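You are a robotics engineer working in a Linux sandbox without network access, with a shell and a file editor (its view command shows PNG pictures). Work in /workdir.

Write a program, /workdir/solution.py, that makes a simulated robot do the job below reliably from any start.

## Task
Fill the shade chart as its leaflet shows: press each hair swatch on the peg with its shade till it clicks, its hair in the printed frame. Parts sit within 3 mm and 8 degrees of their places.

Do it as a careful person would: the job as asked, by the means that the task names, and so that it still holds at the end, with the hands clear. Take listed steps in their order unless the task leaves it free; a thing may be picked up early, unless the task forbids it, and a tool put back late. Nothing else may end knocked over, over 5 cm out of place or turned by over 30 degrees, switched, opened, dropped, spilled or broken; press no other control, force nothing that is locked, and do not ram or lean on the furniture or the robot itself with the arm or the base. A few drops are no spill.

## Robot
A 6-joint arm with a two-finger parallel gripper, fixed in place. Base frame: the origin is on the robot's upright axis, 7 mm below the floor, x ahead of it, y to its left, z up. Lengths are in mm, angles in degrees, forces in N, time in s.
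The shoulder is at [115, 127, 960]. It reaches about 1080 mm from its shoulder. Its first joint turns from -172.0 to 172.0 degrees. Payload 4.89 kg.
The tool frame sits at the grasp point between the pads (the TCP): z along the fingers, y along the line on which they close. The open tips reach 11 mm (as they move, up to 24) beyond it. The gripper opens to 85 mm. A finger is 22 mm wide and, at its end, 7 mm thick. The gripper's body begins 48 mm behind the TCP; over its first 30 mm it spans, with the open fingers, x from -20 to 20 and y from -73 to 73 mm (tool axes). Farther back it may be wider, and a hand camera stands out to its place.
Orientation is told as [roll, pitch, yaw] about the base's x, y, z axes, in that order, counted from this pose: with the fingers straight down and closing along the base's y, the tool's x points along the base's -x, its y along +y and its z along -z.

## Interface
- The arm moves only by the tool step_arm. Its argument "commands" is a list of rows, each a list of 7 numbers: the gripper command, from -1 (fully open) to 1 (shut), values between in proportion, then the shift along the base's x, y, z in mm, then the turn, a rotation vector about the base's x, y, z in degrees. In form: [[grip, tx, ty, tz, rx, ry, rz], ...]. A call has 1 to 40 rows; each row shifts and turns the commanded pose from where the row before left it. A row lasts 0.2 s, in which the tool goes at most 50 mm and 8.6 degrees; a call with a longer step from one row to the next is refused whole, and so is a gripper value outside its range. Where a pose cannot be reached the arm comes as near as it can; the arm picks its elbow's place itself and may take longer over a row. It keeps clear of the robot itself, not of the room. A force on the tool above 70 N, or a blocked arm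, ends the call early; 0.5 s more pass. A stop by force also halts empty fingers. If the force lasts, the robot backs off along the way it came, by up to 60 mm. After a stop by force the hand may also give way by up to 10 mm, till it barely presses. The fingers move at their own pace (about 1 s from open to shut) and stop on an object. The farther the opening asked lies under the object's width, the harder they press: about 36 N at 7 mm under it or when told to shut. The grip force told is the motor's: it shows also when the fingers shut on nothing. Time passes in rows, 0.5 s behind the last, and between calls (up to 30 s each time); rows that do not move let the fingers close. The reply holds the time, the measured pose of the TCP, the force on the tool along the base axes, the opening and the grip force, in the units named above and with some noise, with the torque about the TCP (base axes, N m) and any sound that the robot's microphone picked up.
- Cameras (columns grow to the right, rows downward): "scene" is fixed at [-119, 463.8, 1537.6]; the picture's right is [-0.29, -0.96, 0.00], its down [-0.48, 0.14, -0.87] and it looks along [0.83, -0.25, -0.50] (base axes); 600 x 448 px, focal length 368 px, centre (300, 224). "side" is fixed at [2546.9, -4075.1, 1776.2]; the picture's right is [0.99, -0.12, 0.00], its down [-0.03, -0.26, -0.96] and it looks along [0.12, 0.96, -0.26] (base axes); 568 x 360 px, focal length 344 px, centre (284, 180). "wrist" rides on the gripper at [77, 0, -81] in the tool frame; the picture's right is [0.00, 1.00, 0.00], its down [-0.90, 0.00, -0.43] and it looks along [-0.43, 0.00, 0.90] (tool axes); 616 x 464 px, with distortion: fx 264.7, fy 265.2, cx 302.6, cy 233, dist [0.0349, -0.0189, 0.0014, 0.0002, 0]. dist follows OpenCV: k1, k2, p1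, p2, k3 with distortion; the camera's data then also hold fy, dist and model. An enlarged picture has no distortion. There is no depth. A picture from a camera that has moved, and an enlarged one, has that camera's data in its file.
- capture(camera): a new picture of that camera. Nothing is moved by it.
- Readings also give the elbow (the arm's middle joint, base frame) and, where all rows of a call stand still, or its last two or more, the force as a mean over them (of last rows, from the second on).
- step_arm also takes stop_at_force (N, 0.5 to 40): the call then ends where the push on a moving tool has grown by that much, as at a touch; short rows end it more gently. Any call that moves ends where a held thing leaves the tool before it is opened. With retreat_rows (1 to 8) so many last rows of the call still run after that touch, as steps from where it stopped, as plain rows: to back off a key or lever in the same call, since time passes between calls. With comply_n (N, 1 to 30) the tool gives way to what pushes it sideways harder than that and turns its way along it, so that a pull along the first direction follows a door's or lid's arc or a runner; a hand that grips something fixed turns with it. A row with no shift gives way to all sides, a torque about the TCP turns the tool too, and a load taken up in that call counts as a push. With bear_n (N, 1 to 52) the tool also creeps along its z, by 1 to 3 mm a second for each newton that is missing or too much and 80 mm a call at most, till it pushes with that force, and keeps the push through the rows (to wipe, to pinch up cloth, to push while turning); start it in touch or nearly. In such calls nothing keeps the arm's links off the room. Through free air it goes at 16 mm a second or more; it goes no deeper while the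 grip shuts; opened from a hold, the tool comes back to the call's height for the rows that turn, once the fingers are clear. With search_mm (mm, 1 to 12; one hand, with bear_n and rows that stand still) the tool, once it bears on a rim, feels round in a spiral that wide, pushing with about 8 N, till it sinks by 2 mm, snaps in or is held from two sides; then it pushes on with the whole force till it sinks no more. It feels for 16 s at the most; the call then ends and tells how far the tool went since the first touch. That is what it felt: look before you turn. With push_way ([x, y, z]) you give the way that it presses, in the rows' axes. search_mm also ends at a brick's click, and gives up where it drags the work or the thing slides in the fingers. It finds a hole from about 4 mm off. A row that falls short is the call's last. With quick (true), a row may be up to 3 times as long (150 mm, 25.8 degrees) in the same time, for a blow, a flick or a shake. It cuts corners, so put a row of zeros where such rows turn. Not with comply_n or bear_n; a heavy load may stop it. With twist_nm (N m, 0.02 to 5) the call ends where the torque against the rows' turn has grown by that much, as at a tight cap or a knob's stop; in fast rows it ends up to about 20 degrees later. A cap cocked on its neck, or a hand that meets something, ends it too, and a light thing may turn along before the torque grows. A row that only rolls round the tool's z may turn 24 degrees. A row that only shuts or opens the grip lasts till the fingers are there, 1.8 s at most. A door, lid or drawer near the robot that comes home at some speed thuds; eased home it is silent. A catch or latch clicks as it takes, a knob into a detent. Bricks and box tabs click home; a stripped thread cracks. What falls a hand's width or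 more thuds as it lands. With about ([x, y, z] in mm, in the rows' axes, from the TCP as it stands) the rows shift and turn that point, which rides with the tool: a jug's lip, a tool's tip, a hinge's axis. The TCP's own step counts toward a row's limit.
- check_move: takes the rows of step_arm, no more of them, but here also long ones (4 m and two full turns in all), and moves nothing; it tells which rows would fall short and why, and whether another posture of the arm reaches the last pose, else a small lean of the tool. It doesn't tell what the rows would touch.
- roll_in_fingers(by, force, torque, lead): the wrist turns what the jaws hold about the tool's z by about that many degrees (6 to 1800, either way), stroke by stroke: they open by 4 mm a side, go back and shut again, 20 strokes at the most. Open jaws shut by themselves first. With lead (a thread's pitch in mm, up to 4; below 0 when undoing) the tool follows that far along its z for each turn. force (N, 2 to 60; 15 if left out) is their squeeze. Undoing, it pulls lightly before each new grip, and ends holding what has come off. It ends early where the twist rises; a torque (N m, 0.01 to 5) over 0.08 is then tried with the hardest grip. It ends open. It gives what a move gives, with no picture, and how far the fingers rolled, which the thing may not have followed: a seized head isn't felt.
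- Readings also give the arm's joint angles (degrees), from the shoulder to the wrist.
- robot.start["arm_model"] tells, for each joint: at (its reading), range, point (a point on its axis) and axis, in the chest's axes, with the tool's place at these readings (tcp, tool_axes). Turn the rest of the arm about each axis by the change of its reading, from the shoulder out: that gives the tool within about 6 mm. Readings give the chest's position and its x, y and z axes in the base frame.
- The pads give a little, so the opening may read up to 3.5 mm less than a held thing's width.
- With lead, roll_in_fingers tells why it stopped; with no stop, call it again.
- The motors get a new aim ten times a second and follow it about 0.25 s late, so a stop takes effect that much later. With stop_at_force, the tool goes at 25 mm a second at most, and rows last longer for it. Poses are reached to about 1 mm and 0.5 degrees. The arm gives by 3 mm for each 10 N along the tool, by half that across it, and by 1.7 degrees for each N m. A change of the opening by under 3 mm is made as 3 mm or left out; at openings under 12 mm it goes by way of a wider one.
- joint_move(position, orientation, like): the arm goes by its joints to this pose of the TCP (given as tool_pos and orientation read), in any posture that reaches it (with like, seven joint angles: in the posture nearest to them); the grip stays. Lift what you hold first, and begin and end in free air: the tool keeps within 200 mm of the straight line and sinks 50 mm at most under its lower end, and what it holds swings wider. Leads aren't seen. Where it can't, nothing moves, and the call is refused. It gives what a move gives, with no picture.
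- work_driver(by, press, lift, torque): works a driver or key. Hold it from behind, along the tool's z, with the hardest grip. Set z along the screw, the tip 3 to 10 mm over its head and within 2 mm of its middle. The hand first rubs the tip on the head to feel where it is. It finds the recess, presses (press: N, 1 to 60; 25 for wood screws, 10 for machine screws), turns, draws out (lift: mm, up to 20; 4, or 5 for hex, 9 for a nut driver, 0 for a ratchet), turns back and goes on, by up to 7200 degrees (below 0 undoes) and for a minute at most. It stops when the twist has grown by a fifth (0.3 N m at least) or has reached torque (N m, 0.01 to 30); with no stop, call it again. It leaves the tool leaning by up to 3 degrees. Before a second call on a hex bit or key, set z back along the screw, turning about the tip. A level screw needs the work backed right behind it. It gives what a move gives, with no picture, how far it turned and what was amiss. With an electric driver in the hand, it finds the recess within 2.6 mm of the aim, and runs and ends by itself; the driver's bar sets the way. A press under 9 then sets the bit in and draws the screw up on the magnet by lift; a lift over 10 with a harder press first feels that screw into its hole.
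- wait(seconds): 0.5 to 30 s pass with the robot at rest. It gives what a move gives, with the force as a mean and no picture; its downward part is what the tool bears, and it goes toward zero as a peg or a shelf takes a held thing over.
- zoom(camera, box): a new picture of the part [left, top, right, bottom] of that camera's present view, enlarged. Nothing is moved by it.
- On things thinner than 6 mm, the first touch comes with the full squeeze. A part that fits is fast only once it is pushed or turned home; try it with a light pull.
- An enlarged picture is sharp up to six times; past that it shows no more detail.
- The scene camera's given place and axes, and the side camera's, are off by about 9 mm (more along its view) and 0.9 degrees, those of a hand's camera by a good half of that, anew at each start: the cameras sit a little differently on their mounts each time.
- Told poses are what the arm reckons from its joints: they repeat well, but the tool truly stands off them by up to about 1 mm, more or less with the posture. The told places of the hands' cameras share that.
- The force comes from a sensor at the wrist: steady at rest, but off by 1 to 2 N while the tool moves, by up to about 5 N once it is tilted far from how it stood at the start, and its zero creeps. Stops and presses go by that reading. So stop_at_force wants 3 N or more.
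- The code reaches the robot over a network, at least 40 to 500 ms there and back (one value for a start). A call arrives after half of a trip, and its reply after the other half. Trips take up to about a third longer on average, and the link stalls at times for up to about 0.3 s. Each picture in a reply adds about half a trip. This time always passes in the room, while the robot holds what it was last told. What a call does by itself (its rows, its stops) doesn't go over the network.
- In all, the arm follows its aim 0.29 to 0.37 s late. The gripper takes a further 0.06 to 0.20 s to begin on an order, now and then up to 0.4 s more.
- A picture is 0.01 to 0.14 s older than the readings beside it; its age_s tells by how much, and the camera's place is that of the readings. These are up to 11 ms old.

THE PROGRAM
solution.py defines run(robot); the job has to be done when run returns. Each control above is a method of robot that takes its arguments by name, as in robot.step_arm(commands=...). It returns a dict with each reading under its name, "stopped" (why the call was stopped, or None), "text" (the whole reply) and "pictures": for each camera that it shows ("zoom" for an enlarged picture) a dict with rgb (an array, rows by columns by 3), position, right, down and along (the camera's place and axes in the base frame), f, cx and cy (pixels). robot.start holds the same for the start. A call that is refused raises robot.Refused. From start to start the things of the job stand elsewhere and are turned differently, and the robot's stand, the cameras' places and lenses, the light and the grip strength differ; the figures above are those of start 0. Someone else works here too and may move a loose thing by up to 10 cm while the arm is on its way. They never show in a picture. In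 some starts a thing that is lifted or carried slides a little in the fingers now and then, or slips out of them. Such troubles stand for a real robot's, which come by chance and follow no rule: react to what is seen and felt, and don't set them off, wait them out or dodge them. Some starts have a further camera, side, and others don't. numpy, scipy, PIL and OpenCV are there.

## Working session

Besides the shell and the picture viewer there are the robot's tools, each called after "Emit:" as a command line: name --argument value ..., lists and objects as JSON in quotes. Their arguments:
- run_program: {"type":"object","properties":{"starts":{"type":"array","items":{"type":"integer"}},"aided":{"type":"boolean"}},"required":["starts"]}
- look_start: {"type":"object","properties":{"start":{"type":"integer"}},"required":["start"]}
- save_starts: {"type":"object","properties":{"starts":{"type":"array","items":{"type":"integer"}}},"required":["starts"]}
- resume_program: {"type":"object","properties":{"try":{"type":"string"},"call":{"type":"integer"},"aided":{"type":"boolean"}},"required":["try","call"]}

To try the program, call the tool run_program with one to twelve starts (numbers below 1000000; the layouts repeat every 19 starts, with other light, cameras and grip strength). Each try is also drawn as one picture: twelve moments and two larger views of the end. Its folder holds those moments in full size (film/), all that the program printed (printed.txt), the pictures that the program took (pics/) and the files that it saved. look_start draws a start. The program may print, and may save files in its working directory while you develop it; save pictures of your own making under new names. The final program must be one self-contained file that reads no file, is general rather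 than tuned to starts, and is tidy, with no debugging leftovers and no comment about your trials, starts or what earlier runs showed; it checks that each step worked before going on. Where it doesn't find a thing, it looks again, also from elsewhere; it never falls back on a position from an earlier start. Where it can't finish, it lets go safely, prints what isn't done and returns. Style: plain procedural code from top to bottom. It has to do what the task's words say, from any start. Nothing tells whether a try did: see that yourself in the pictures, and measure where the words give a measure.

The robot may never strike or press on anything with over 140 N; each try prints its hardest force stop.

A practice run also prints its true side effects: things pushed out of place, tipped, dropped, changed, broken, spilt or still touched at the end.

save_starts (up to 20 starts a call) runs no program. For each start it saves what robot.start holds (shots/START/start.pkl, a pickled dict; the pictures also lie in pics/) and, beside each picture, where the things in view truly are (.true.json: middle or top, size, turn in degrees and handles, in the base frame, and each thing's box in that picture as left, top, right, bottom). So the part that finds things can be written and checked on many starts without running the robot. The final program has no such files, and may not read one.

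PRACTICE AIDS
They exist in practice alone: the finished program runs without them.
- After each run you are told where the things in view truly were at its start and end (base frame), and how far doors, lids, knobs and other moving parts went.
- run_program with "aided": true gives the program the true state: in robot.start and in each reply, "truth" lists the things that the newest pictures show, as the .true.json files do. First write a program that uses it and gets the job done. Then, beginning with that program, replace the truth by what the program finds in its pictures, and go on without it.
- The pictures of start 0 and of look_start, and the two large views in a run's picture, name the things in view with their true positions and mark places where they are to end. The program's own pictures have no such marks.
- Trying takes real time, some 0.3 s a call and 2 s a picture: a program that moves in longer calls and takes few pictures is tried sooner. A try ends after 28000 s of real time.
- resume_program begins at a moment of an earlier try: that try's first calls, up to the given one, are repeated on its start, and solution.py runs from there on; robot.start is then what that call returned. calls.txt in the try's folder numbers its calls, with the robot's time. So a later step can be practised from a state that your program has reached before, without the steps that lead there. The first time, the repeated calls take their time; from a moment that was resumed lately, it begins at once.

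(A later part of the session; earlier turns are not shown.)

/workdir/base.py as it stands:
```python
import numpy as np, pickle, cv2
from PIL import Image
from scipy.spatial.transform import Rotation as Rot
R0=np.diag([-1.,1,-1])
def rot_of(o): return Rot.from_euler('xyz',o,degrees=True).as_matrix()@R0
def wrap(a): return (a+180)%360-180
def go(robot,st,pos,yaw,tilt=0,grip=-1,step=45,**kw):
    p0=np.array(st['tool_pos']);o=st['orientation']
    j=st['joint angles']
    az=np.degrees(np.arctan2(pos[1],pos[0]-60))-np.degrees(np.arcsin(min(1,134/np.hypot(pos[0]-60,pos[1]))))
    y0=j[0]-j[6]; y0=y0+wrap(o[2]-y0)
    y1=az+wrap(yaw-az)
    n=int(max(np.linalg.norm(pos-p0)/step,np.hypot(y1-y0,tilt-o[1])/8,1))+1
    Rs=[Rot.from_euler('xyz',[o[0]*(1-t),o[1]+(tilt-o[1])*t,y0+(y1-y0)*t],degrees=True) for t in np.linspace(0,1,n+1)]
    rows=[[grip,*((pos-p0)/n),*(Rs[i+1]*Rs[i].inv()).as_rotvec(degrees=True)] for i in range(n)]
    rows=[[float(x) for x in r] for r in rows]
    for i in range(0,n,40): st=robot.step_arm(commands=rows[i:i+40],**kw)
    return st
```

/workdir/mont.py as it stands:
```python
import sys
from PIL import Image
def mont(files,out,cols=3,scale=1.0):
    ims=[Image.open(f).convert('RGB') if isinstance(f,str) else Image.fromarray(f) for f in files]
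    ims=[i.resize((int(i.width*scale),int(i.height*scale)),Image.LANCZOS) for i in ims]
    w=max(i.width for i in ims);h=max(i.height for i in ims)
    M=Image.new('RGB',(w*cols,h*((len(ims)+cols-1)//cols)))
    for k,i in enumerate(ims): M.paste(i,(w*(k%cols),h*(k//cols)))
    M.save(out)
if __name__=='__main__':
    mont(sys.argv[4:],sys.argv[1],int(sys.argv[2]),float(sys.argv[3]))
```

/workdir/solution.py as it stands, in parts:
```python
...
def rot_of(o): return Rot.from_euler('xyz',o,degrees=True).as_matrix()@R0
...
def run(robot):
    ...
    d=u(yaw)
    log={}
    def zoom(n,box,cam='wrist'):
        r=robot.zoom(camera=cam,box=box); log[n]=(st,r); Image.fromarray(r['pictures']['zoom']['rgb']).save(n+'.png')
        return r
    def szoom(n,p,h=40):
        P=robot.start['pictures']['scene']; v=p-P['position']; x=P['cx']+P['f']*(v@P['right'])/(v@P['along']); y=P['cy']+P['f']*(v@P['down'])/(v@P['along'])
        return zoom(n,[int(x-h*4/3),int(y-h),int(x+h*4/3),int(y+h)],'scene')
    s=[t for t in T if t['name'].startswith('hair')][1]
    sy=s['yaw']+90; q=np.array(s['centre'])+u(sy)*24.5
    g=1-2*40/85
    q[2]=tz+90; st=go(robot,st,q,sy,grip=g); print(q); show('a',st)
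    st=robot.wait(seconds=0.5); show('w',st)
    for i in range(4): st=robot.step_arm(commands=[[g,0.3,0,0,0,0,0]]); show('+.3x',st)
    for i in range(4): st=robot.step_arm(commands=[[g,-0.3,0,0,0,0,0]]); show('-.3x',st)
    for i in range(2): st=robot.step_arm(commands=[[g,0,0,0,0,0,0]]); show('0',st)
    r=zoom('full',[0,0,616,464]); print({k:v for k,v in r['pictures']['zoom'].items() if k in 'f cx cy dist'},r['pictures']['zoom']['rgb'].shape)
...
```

```bash
cd /workdir/runs/006_start0; head -n -1 printed.txt | sed 's/None \[\]//' ; python3 ../../mont.py ../../pics/a.png 4 0.75 above.png pressed.png after.png s.png
```

```text
[536.37949351 425.02246921 837.        ]
a 3.2 [536.0, 425.6, 836.6] [0.0, -0.1, 69.7] [0.5, -0.4, -0.4] 40.7 
w 4.4 [536.1, 425.5, 836.6] [0.0, -0.1, 69.7] [0.8, -0.6, -0.2] 40.7 
+.3x 5.5 [537.0, 425.4, 836.8] [0.0, -0.1, 69.7] [0.7, -0.3, -0.1] 40.7 
+.3x 6.6 [537.0, 425.5, 836.7] [0.0, -0.1, 69.7] [0.9, -0.4, -0.1] 40.7 
+.3x 7.7 [537.0, 425.4, 836.8] [0.0, -0.1, 69.7] [0.8, -0.3, -0.1] 40.7 
+.3x 8.8 [537.0, 425.5, 836.7] [0.0, -0.1, 69.7] [0.6, -0.4, -0.1] 40.7 
-.3x 9.9 [537.0, 425.4, 836.8] [0.0, -0.1, 69.7] [0.7, -0.4, 0.0] 40.7 
-.3x 11.0 [537.0, 425.5, 836.7] [0.0, -0.1, 69.7] [0.7, -0.3, -0.2] 40.7 
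-.3x 12.1 [537.0, 425.4, 836.7] [0.0, -0.1, 69.7] [0.7, -0.4, -0.2] 40.7 
-.3x 13.2 [537.0, 425.5, 836.7] [0.0, -0.1, 69.7] [0.5, -0.4, -0.1] 40.7 
0 14.3 [537.0, 425.4, 836.7] [0.0, -0.1, 69.7] [0.7, -0.3, -0.1] 40.7 
0 15.4 [537.0, 425.5, 836.8] [0.0, -0.1, 69.7] [0.6, -0.5, -0.1] 40.7 
{'f': 259.7, 'cx': 301.9, 'cy': 233.6} (462, 616, 3)
down 18.2 [536.0, 424.7, 773.4] [0.1, 0.0, 70.2] [0.0, -0.6, -0.5] 40.7 
[727.19339725 433.4001804  799.        ]
above 25.4 [727.8, 433.3, 798.8] [0.2, 0.1, 49.8] [0.0, 0.4, -0.1] 24.1 
dn 26.9 [727.8, 433.1, 797.3] [0.2, 0.1, 49.8] [0.2, 0.2, 0.2] 24.1 
dn 28.1 [727.9, 433.4, 795.8] [0.2, 0.1, 49.8] [0.5, 0.3, -0.4] 24.1 
dn 29.2 [727.8, 433.4, 794.6] [0.2, 0.1, 49.8] [0.3, 0.5, 0.8] 24.1 
dn 30.3 [727.8, 433.4, 794.6] [0.1, 0.1, 49.8] [-0.7, 0.1, 4.1] 24.1 
dn 31.4 [727.8, 433.4, 794.6] [0.1, 0.1, 49.8] [-1.1, -0.2, 6.2] 24.1 
dn 32.5 [727.8, 433.5, 794.6] [0.1, 0.1, 49.8] [-1.7, -0.8, 9.6] 24.1 
dn 33.6 [727.8, 433.5, 794.6] [0.1, 0.1, 49.8] [-2.3, -0.8, 11.6] 24.1 
dn 34.7 [727.8, 433.5, 794.6] [0.1, 0.1, 49.8] [-2.9, -1.6, 15.2] 24.1 
dn 35.8 [727.9, 433.5, 794.6] [0.1, 0.1, 49.8] [-3.7, -1.3, 17.3] 24.1 
dn 36.9 [727.9, 433.6, 794.6] [0.1, 0.1, 49.8] [-5.6, -1.5, 21.6] 24.1 
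dn 38.0 [728.0, 433.6, 794.6] [0.1, 0.1, 49.8] [-4.8, -2.0, 22.9] 24.1 
dn 39.1 [728.0, 433.7, 794.6] [0.0, 0.1, 49.8] [-6.7, -2.3, 26.9] 24.1 
dn 40.2 [728.0, 433.7, 794.5] [0.0, 0.0, 49.8] [-4.6, -3.4, 28.2] 24.1 
dn 41.3 [728.2, 433.8, 794.0] [-0.1, -0.1, 49.8] [-5.1, -3.2, 30.6] 24.1 
dn 42.4 [728.4, 434.0, 793.4] [-0.1, -0.2, 49.8] [-4.8, -1.3, 30.7] 24.1 
dn 43.5 [728.8, 434.3, 792.0] [-0.1, -0.2, 49.8] [-4.2, -0.8, 31.3] 24.1 
dn 44.6 [729.4, 435.0, 788.0] [-0.1, -0.3, 49.8] [-2.4, 0.4, 26.4] 24.1 
dn 45.7 [729.7, 435.2, 786.3] [-0.1, -0.3, 49.8] [-1.9, 2.0, 24.5] 24.1 
dn 46.8 [729.7, 435.3, 785.3] [0.0, -0.2, 49.8] [-2.3, 1.6, 26.6] 24.1 
dn 47.9 [729.8, 435.3, 785.3] [-0.1, -0.1, 49.8] [2.2, -0.8, 30.8] 24.1 
up 49.5 [729.8, 435.2, 785.3] [0.0, -0.2, 49.8] [2.7, 1.0, 21.1] 24.1 
open 51.8 [729.7, 435.2, 785.3] [0.0, -0.2, 49.8] [0.0, -0.4, -0.4] 40.0 
```

View /workdir/pics/a.png

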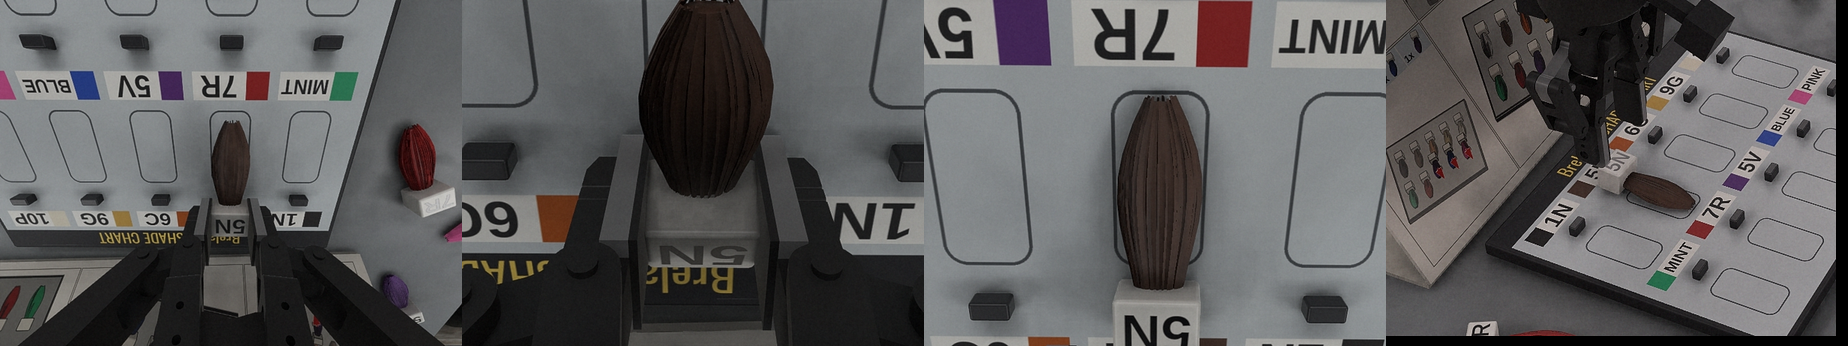

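```bash
cd /workdir; cat >> base.py <<'E'
def u(a): return np.array([np.cos(np.radians(a)),np.sin(np.radians(a)),0])
def show(n,st):
    ex=[l for l in st['text'].split('\n') if l.split(':')[0] not in ('time_s','tool_pos','orientation','contact_force','wrist_torque','width','gripper_force','joint angles','elbow','chest position','chest axes',"joints allow a turn about the tool's z of",'mean force')]
    print(n,st['time_s'],st['tool_pos'],st['orientation'],st['contact_force'],st['width'],st['stopped'] or '',ex or '')
E
cat base.py > solution.py; cat >> solution.py <<'E'
def run(robot):
    st=robot.start
    T=st['truth']
    tz=747
    log={}
    def zoom(n,box,cam='wrist'):
        r=robot.zoom(camera=cam,box=box); log[n]=(st,r); Image.fromarray(r['pictures']['zoom']['rgb']).save(n+'.png')
        return r
    P=robot.start['pictures']['scene']
    def szoom(n,p,h=37):
        v=p-P['position']; x=P['cx']+P['f']*(v@P['right'])/(v@P['along']); y=P['cy']+P['f']*(v@P['down'])/(v@P['along'])
        return zoom(n,[int(x-h*4/3),int(y-h),int(x+h*4/3),int(y+h)],'scene')
    s=[t for t in T if t['name'].startswith('hair')][3]
    sy=s['yaw']+90; q=np.array(s['centre'])+u(sy)*24.5
    g=1-2*40/85
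    q[2]=tz+90; st=go(robot,st,q,sy,grip=g)
    q[2]=tz+26; st=go(robot,st,q,sy,grip=g,step=10)
    st=robot.step_arm(commands=[[1,0,0,0,0,0,0]])
    q[2]=tz+400; st=go(robot,st,q,sy,grip=1,step=35)
    w=P['along']-0.55*P['right']+0.1*P['down']; w/=np.linalg.norm(w)
    p=P['position']+w*380
    h=np.cross([0,0,1],w); h/=np.linalg.norm(h); v=np.cross(w,h)
    for n,(x,z) in dict(under=(v,-w),under2=(v*.8+w*.6,-w*.8+v*.6),side=(v,h),front=(-w,h)).items():
        R=np.array([x,np.cross(z,x),z]).T
        o=Rot.from_matrix(R@R0).as_euler('xyz',degrees=True)
        try:
            st=robot.joint_move(position=p.tolist(),orientation=o.tolist()); show(n,st)
            szoom(n,p+z*17+x*20); szoom(n+'_w',p-z*60+x*20,130)
        except robot.Refused as e: print(n,e)
    pickle.dump(log,open('log.pkl','wb'))
E
```

```text
(no output)
```

Emit:
run_program --starts '[0]' --aided true

```text
start 0: the program ran to its end; ended at 11 s after 8 calls; force stops 0; side effects: swatch gold is still touched; picture: runs/007_start0/film.png
truly, at the start (base frame, mm): shade chart board middle [725.0, 353.0, 758.0], turned -40.0 degrees; hair swatch middle [795.0, 98.0, 756.0], turned 171.0 degrees; hair swatch middle [528.0, 402.0, 756.0], turned -20.0 degrees; hair swatch middle [845.0, 183.0, 756.0], turned -68.0 degrees; hair swatch middle [438.0, 359.0, 756.0], turned -20.0 degrees; hair swatch middle [917.0, 102.0, 756.0], turned 109.0 degrees; hair swatch middle [668.0, 159.0, 756.0], turned -107.0 degrees; hair swatch middle [606.0, 508.0, 756.0], turned -11.0 degrees; hair swatch middle [671.0, 648.0, 756.0], turned -9.0 degrees; hair swatch middle [953.0, 252.0, 756.0], turned 91.0 degrees; hair swatch middle [573.0, 597.0, 756.0], turned 89.0 degrees
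truly, at the end (base frame, mm): shade chart board middle [725.0, 353.0, 758.0], turned -40.0 degrees; hair swatch middle [795.0, 98.0, 756.0], turned 171.0 degrees; hair swatch middle [528.0, 402.0, 756.0], turned -20.0 degrees; hair swatch middle [845.0, 183.0, 756.0], turned -68.0 degrees; hair swatch middle [438.0, 359.0, 1130.0], turned -20.0 degrees; hair swatch middle [917.0, 102.0, 756.0], turned 109.0 degrees; hair swatch middle [668.0, 159.0, 756.0], turned -107.0 degrees; hair swatch middle [606.0, 508.0, 756.0], turned -11.0 degrees; hair swatch middle [671.0, 648.0, 756.0], turned -9.0 degrees; hair swatch middle [953.0, 252.0, 756.0], turned 91.0 degrees; hair swatch middle [573.0, 597.0, 756.0], turned 89.0 degrees
under it found no way there; nothing moved
under2 it found no way there; nothing moved
side it found no way there; nothing moved
front it found no way there; nothing moved
```

```bash
cd /workdir/runs/007_start0; ls *.png; python3 ../../mont.py ../../pics/a.png 3 1 $(ls under.png under2.png side.png front.png side_w.png front_w.png)
```

```text
film.pngls: cannot access 'under.png': No such file or directory
ls: cannot access 'under2.png': No such file or directory
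ls: cannot access 'side.png': No such file or directory
ls: cannot access 'front.png': No such file or directory
ls: cannot access 'side_w.png': No such file or directory
ls: cannot access 'front_w.png': No such file or directory
Traceback (most recent call last):
  File "/workdir/runs/007_start0/../../mont.py", line 11, in <module>
    mont(sys.argv[4:],sys.argv[1],int(sys.argv[2]),float(sys.argv[3]))
    ~~~~^^^^^^^^^^^^^^^^^^^^^^^^^^^^^^^^^^^^^^^^^^^^^^^^^^^^^^^^^^^^^^
  File "/workdir/runs/007_start0/../../mont.py", line 6, in mont
    w=max(i.width for i in ims);h=max(i.height for i in ims)
ValueError: max() iterable argument is empty
```

View /workdir/pics/a.png

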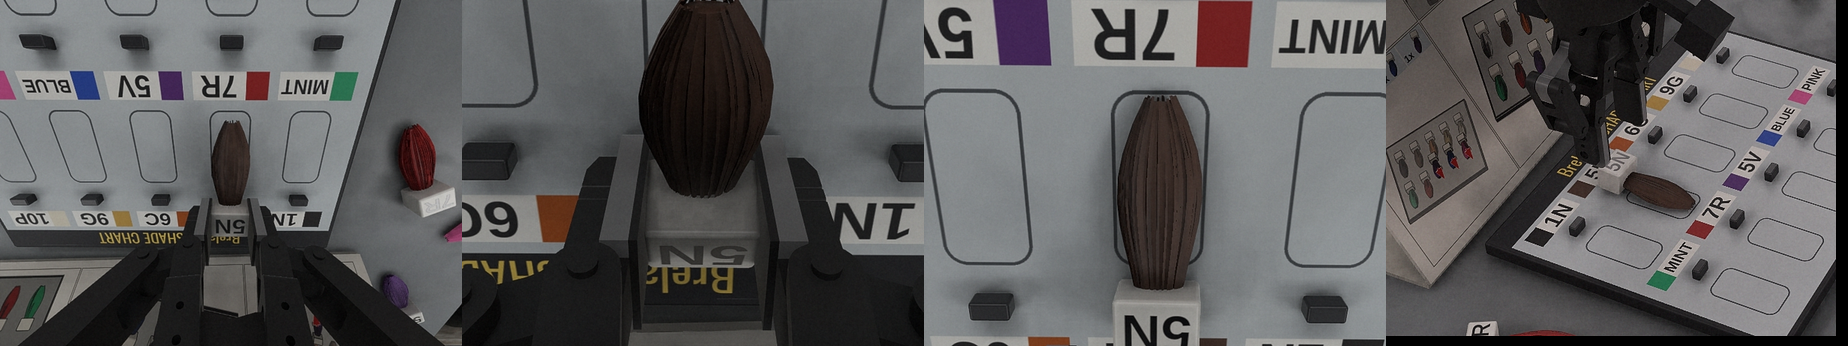

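```bash
cd /workdir; python3 - <<'E'
s=open('solution.py').read()
s=s.replace("tz=747","tz=733").replace("startswith('hair')][3]","startswith('hair')][1]")
i=s.index("    w=P['along']"); j=s.index("    pickle.dump")
s=s[:i]+'''    st=go(robot,st,np.array([400,650,1200.]),90,grip=1)
    def sh(n):
        R=rot_of(st['orientation']); p=np.array(st['tool_pos']); show(n,st)
        szoom(n,p+R[:,2]*17+R[:,0]*20); szoom(n+'_w',p-R[:,2]*80+R[:,0]*20,100)
    st=robot.step_arm(commands=[[1,0,10,6,22/20,0,0]]*20); sh('side')
    st=robot.step_arm(commands=[[1,0,6,3,60/20,0,0]]*20); sh('under2')
    st=robot.step_arm(commands=[[1,0,3,3,30/20,0,0]]*20); sh('under')
    st=robot.step_arm(commands=[[1,0,-9,-6,-90/20,0,0]]*20)
    z=rot_of(st['orientation'])[:,2]
    st=robot.step_arm(commands=[[1,0,0,0,*(z*4.5)]]*20); sh('front')
'''+s[j:]
open('solution.py','w').write(s)
E
```

```text
(no output)
```

Emit:
run_program --starts '[14]' --aided true

```text
start 14: the program ran to its end; ended at 34 s after 18 calls; force stops 0; side effects: swatch brown is still touched; picture: runs/008_start14/film.png
truly, at the start (base frame, mm): shade chart board middle [671.0, -86.0, 744.0], turned -128.0 degrees; hair swatch middle [485.0, -206.0, 742.0], turned -4.0 degrees; hair swatch middle [624.0, 109.0, 742.0], turned -31.0 degrees; hair swatch middle [399.0, -139.0, 742.0], turned 149.0 degrees; hair swatch middle [662.0, 198.0, 742.0], turned 113.0 degrees; hair swatch middle [515.0, 12.0, 742.0], turned -80.0 degrees; hair swatch middle [547.0, -408.0, 742.0], turned -110.0 degrees; hair swatch middle [857.0, 117.0, 742.0], turned 66.0 degrees; hair swatch middle [768.0, 95.0, 742.0], turned -37.0 degrees; hair swatch middle [440.0, -378.0, 742.0], turned -90.0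 degrees; hair swatch middle [756.0, 193.0, 742.0], turned 53.0 degrees
truly, at the end (base frame, mm): shade chart board middle [671.0, -86.0, 744.0], turned -128.0 degrees; hair swatch middle [485.0, -206.0, 742.0], turned -4.0 degrees; hair swatch middle [374.0, 702.0, 1213.0], turned -90.0 degrees; hair swatch middle [399.0, -139.0, 742.0], turned 149.0 degrees; hair swatch middle [662.0, 198.0, 742.0], turned 113.0 degrees; hair swatch middle [515.0, 12.0, 742.0], turned -80.0 degrees; hair swatch middle [547.0, -408.0, 742.0], turned -110.0 degrees; hair swatch middle [857.0, 117.0, 742.0], turned 66.0 degrees; hair swatch middle [768.0, 95.0, 742.0], turned -37.0 degrees; hair swatch middle [440.0, -378.0, 742.0], turned -90.0 degrees; hair swatch middle [756.0, 193.0, 742.0], turned 53.0 degrees
side 13.7 [400.1, 700.8, 1230.4] [0.0, -6.1, 90.2] [-0.1, -0.1, -0.1] 24.1  ['out of reach, approached as far as the arm can: row 6 (row 6: joint 3 at its end (1 is at the shoulder); short by 11.0 mm and 1.0 degrees)']
under2 18.8 [399.8, 820.3, 1290.1] [-0.1, -66.1, 90.1] [0.3, 0.3, 0.0] 24.1  
under 23.8 [399.7, 881.2, 1349.8] [-178.2, -83.9, -91.9] [0.5, 1.0, -0.5] 24.1  
front 33.7 [399.9, 700.8, 1230.7] [6.3, 0.0, 0.2] [-0.4, 0.6, 0.3] 24.1
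```

```bash
cd /workdir/runs/008_start14; python3 - <<'E'
import sys; sys.path.insert(0,'/workdir')
from mont import mont
from PIL import Image
import numpy as np
ims=[np.array(Image.open(n+'.png').crop((150,112,450,336)).resize((600,448),Image.LANCZOS)) for n in ['under','under2','front']]+[n+'_w.png' for n in ['under','side','front']]
mont(ims,'/workdir/pics/a.png',3)
E
```

```text
(no output)
```

View /workdir/pics/a.png

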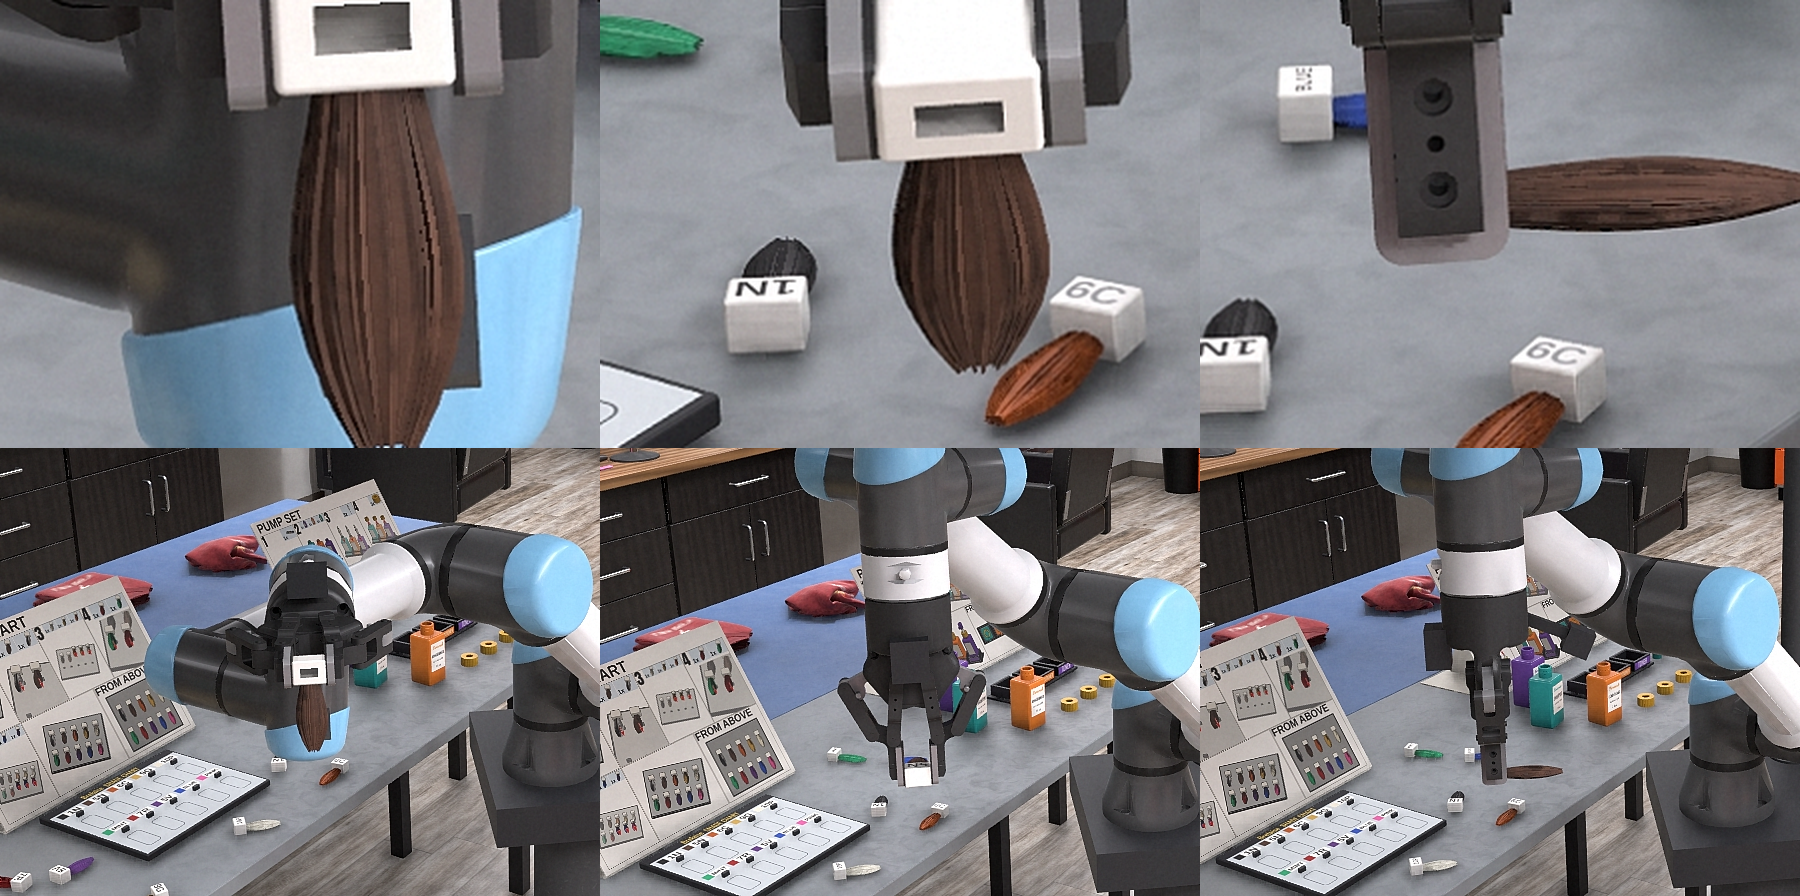

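```bash
cd /workdir; cat base.py > solution.py; cat >> solution.py <<'E'
def run(robot):
    st=robot.start
    c=np.array([600,400,900.,0,0,50]); st=go(robot,st,c[:3],50)
    L=[]
    def mv(d):
        nonlocal st,c
        st=robot.step_arm(commands=[[-1,*map(float,d)]]); c=c+d
        L.append([*c,*st['tool_pos'],*st['orientation'],*st['joint angles']])
    for ax,s in ((0,.25),(1,.25),(5,.12)):
        for i in range(16): mv(np.eye(6)[ax]*s)
        for i in range(16): mv(-np.eye(6)[ax]*s)
    rng=np.random.default_rng(0)
    for i in range(30): mv(np.array([*rng.normal(0,.5,2),-3,0,0,0]))
    for i in range(30): mv(np.array([*rng.normal(0,5,3),0,0,0]))
    np.save('L.npy',np.array(L))
E
```

```text
(no output)
```

Emit:
run_program --starts '[0]' --aided true

```text
start 0: the program ran to its end; ended at 177 s after 157 calls; force stops 0; side effects: none; picture: runs/009_start0/film.png
truly, at the start (base frame, mm): shade chart board middle [725.0, 353.0, 758.0], turned -40.0 degrees; hair swatch middle [795.0, 98.0, 756.0], turned 171.0 degrees; hair swatch middle [528.0, 402.0, 756.0], turned -20.0 degrees; hair swatch middle [845.0, 183.0, 756.0], turned -68.0 degrees; hair swatch middle [438.0, 359.0, 756.0], turned -20.0 degrees; hair swatch middle [917.0, 102.0, 756.0], turned 109.0 degrees; hair swatch middle [668.0, 159.0, 756.0], turned -107.0 degrees; hair swatch middle [606.0, 508.0, 756.0], turned -11.0 degrees; hair swatch middle [671.0, 648.0, 756.0], turned -9.0 degrees; hair swatch middle [953.0, 252.0, 756.0], turned 91.0 degrees; hair swatch middle [573.0, 597.0, 756.0], turned 89.0 degrees
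truly, at the end (base frame, mm): shade chart board middle [725.0, 353.0, 758.0], turned -40.0 degrees; hair swatch middle [795.0, 98.0, 756.0], turned 171.0 degrees; hair swatch middle [528.0, 402.0, 756.0], turned -20.0 degrees; hair swatch middle [845.0, 183.0, 756.0], turned -68.0 degrees; hair swatch middle [438.0, 359.0, 756.0], turned -20.0 degrees; hair swatch middle [917.0, 102.0, 756.0], turned 109.0 degrees; hair swatch middle [668.0, 159.0, 756.0], turned -107.0 degrees; hair swatch middle [606.0, 508.0, 756.0], turned -11.0 degrees; hair swatch middle [671.0, 648.0, 756.0], turned -9.0 degrees; hair swatch middle [573.0, 597.0, 756.0], turned 89.0 degrees; shade chart leaflet middle [901.0, 509.0, 880.0], turned -38.0 degrees
```

```bash
cd /workdir; python3 -c "import matplotlib" ; python3 - <<'E'
import numpy as np,cv2
L=np.load('runs/009_start0/L.npy')
im=np.full((900,1600,3),255,'u1')
for k in range(6):
    y0=75+150*k; s=28 if k<3 else 60
    cv2.line(im,(0,y0),(1600,y0),(200,200,200))
    e=L[:,6+k]-L[:,k]
    cv2.polylines(im,[np.c_[np.arange(len(L))*10+10,y0-e*s*2].astype('i4')],False,(0,0,255),2)
    n=126 if k!=2 else 96
    b=[602,402,900,0,0,51][k]
    cv2.polylines(im,[np.c_[np.arange(n)*10+10,y0-(L[:n,k]-b)*s].astype('i4')],False,(0,160,0),1)
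    cv2.polylines(im,[np.c_[np.arange(n)*10+10,y0-(L[:n,6+k]-b)*s].astype('i4')],False,(255,0,0),1)
cv2.imwrite('pics/a.png',im)
print(np.std(L[126:,6:12]-L[126:,:6],0),np.abs(L[126:,6:12]-L[126:,:6]).max(0))
E
```

```text
[0.24110609 0.25505993 0.25893553 0.03       0.04898979 0.        ] [1.06885243 0.71229868 0.718812   0.2        0.1        0.        ]Traceback (most recent call last):
  File "<string>", line 1, in <module>
    import matplotlib
ModuleNotFoundError: No module named 'matplotlib'
```

View /workdir/pics/a.png

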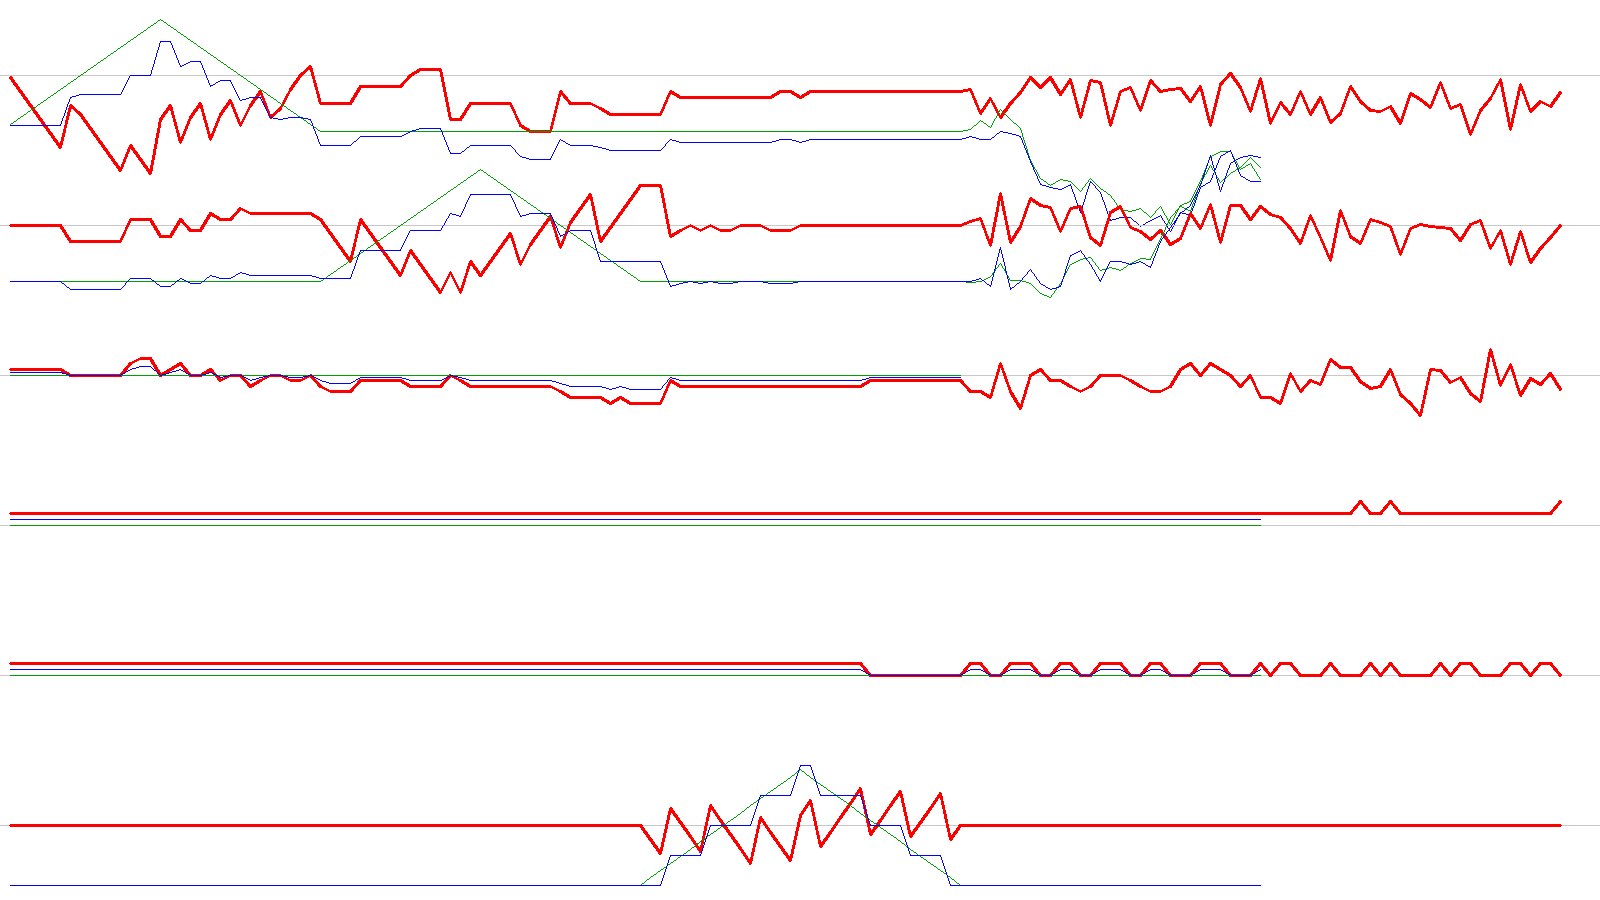

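```bash
cd /workdir; cat > reach.py <<'E'
import numpy as np,json,pickle
from base import *
def ik(p,R):
    z=R[:,2]; W=p-242*z-[60,0,960]
    j1=np.arctan2(W[1],W[0])-np.arcsin(134/np.hypot(W[0],W[1]))
    n=np.array([-np.sin(j1),np.cos(j1),0])
    l=np.cross(z,n); l/=np.linalg.norm(l)
    d=np.linalg.norm(W-100*l-134*n)
    j7=np.degrees(np.arctan2(R[:,1]@l,-R[:,0]@l))
    return d,j7,np.degrees(j1)
if __name__=='__main__':
  for s in range(19):
    d=pickle.load(open(f'shots/{s}/start.pkl','rb'))
    T={}
    for c in ['scene','wrist','side']:
        for t in json.load(open(f'shots/{s}/pics/000_{c}.true.json'))['things']: T[tuple(t['centre'])]=t
    T=list(T.values())
    b=[t for t in T if t['name'].endswith('board')][0]; tz=b['foot_top_z'][0]
    out=[]
    def need(q,sy):
        for th in sorted(range(-50,51),key=abs):
            R=rot_of([0,-th,sy])
            if ik(q-R[:,2]*17,R)[0]<810: return th
    for t in T:
        if t['name']!='hair swatch': continue
        sy=t['yaw']+90; q=np.array(t['centre'])+u(sy)*24.5
        th=need(q,sy); az=np.degrees(np.arctan2(q[1],q[0]-60))
        if th!=0: out.append((int(np.hypot(q[0]-60,q[1])),int(wrap(sy-az)),th))
    pg=[need(np.array(b['centre'])+u(b['yaw'])*x+u(b['yaw']+90)*y+[0,0,40],b['yaw']+90) for y in (62,-34) for x in (-100,-50,0,50,100)]
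    lf=[t for t in T if t['name'].endswith('leaflet')]
    p=d['pictures']['wrist'];R=rot_of(d['orientation'])
    print(s,out,pg if any(pg) else '',np.round(R.T@(p['position']-d['tool_pos']),1),np.round(ik(np.array(d['tool_pos']),R)[1]-d['joint angles'][6],1),d['arm_model']['point'][0])
E
python3 reach.py
```

```text
0 []  [ 75.2   0.8 -81. ] -0.0 [60.0, 0.0, 0.0]
1 [(944, 102, None)] [0, 0, 3, 7, 13, 0, 0, 0, 0, 0] [ 75.5   0.7 -81.2] -0.1 [60.0, 0.0, 0.0]
2 []  [ 75.3   0.9 -81. ] 0.0 [60.0, 0.0, 0.0]
3 [(918, -176, -1)]  [ 75.    0.8 -81.2] 0.1 [60.0, 0.0, 0.0]
4 [(955, -97, None), (941, -177, -5)]  [ 74.8   0.7 -80.6] 0.1 [60.0, 0.0, 0.0]
5 []  [ 75.2   0.8 -81. ] 0.0 [60.0, 0.0, 0.0]
6 [(962, -173, -10), (965, -155, -12)]  [ 75.2   1.  -81.1] 0.0 [60.0, 0.0, 0.0]
7 []  [ 75.5   0.9 -80.9] -0.1 [60.0, 0.0, 0.0]
8 [(1014, -32, 30)]  [ 75.4   0.6 -81.4] 0.0 [60.0, 0.0, 0.0]
9 [(1054, 13, 39)]  [ 75.6   1.  -81. ] -0.1 [60.0, 0.0, 0.0]
10 [(1018, 27, 29), (978, 37, 18)]  [ 75.3   0.7 -80.8] 0.1 [60.0, 0.0, 0.0]
11 [(976, 71, None), (946, -26, 8)]  [ 74.9   0.8 -80.8] 0.1 [60.0, 0.0, 0.0]
12 [(982, 73, None), (921, -1, 1)] [0, 0, 0, 0, 3, 0, 0, 0, 0, 0] [ 75.3   0.7 -81.2] -0.0 [60.0, 0.0, 0.0]
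13 [(1005, -163, -22)]  [ 75.5   0.8 -80.9] -0.1 [60.0, 0.0, 0.0]
14 []  [ 75.3   0.8 -80.8] 0.0 [60.0, 0.0, 0.0]
15 []  [ 75.2   0.7 -80.9] 0.0 [60.0, 0.0, 0.0]
16 []  [ 75.1   0.9 -81.1] 0.1 [60.0, 0.0, 0.0]
17 [(985, 154, -18)]  [ 75.5   0.6 -80.9] -0.1 [60.0, 0.0, 0.0]
18 []  [ 75.3   0.7 -80.9] -0.1 [60.0, 0.0, 0.0]
```

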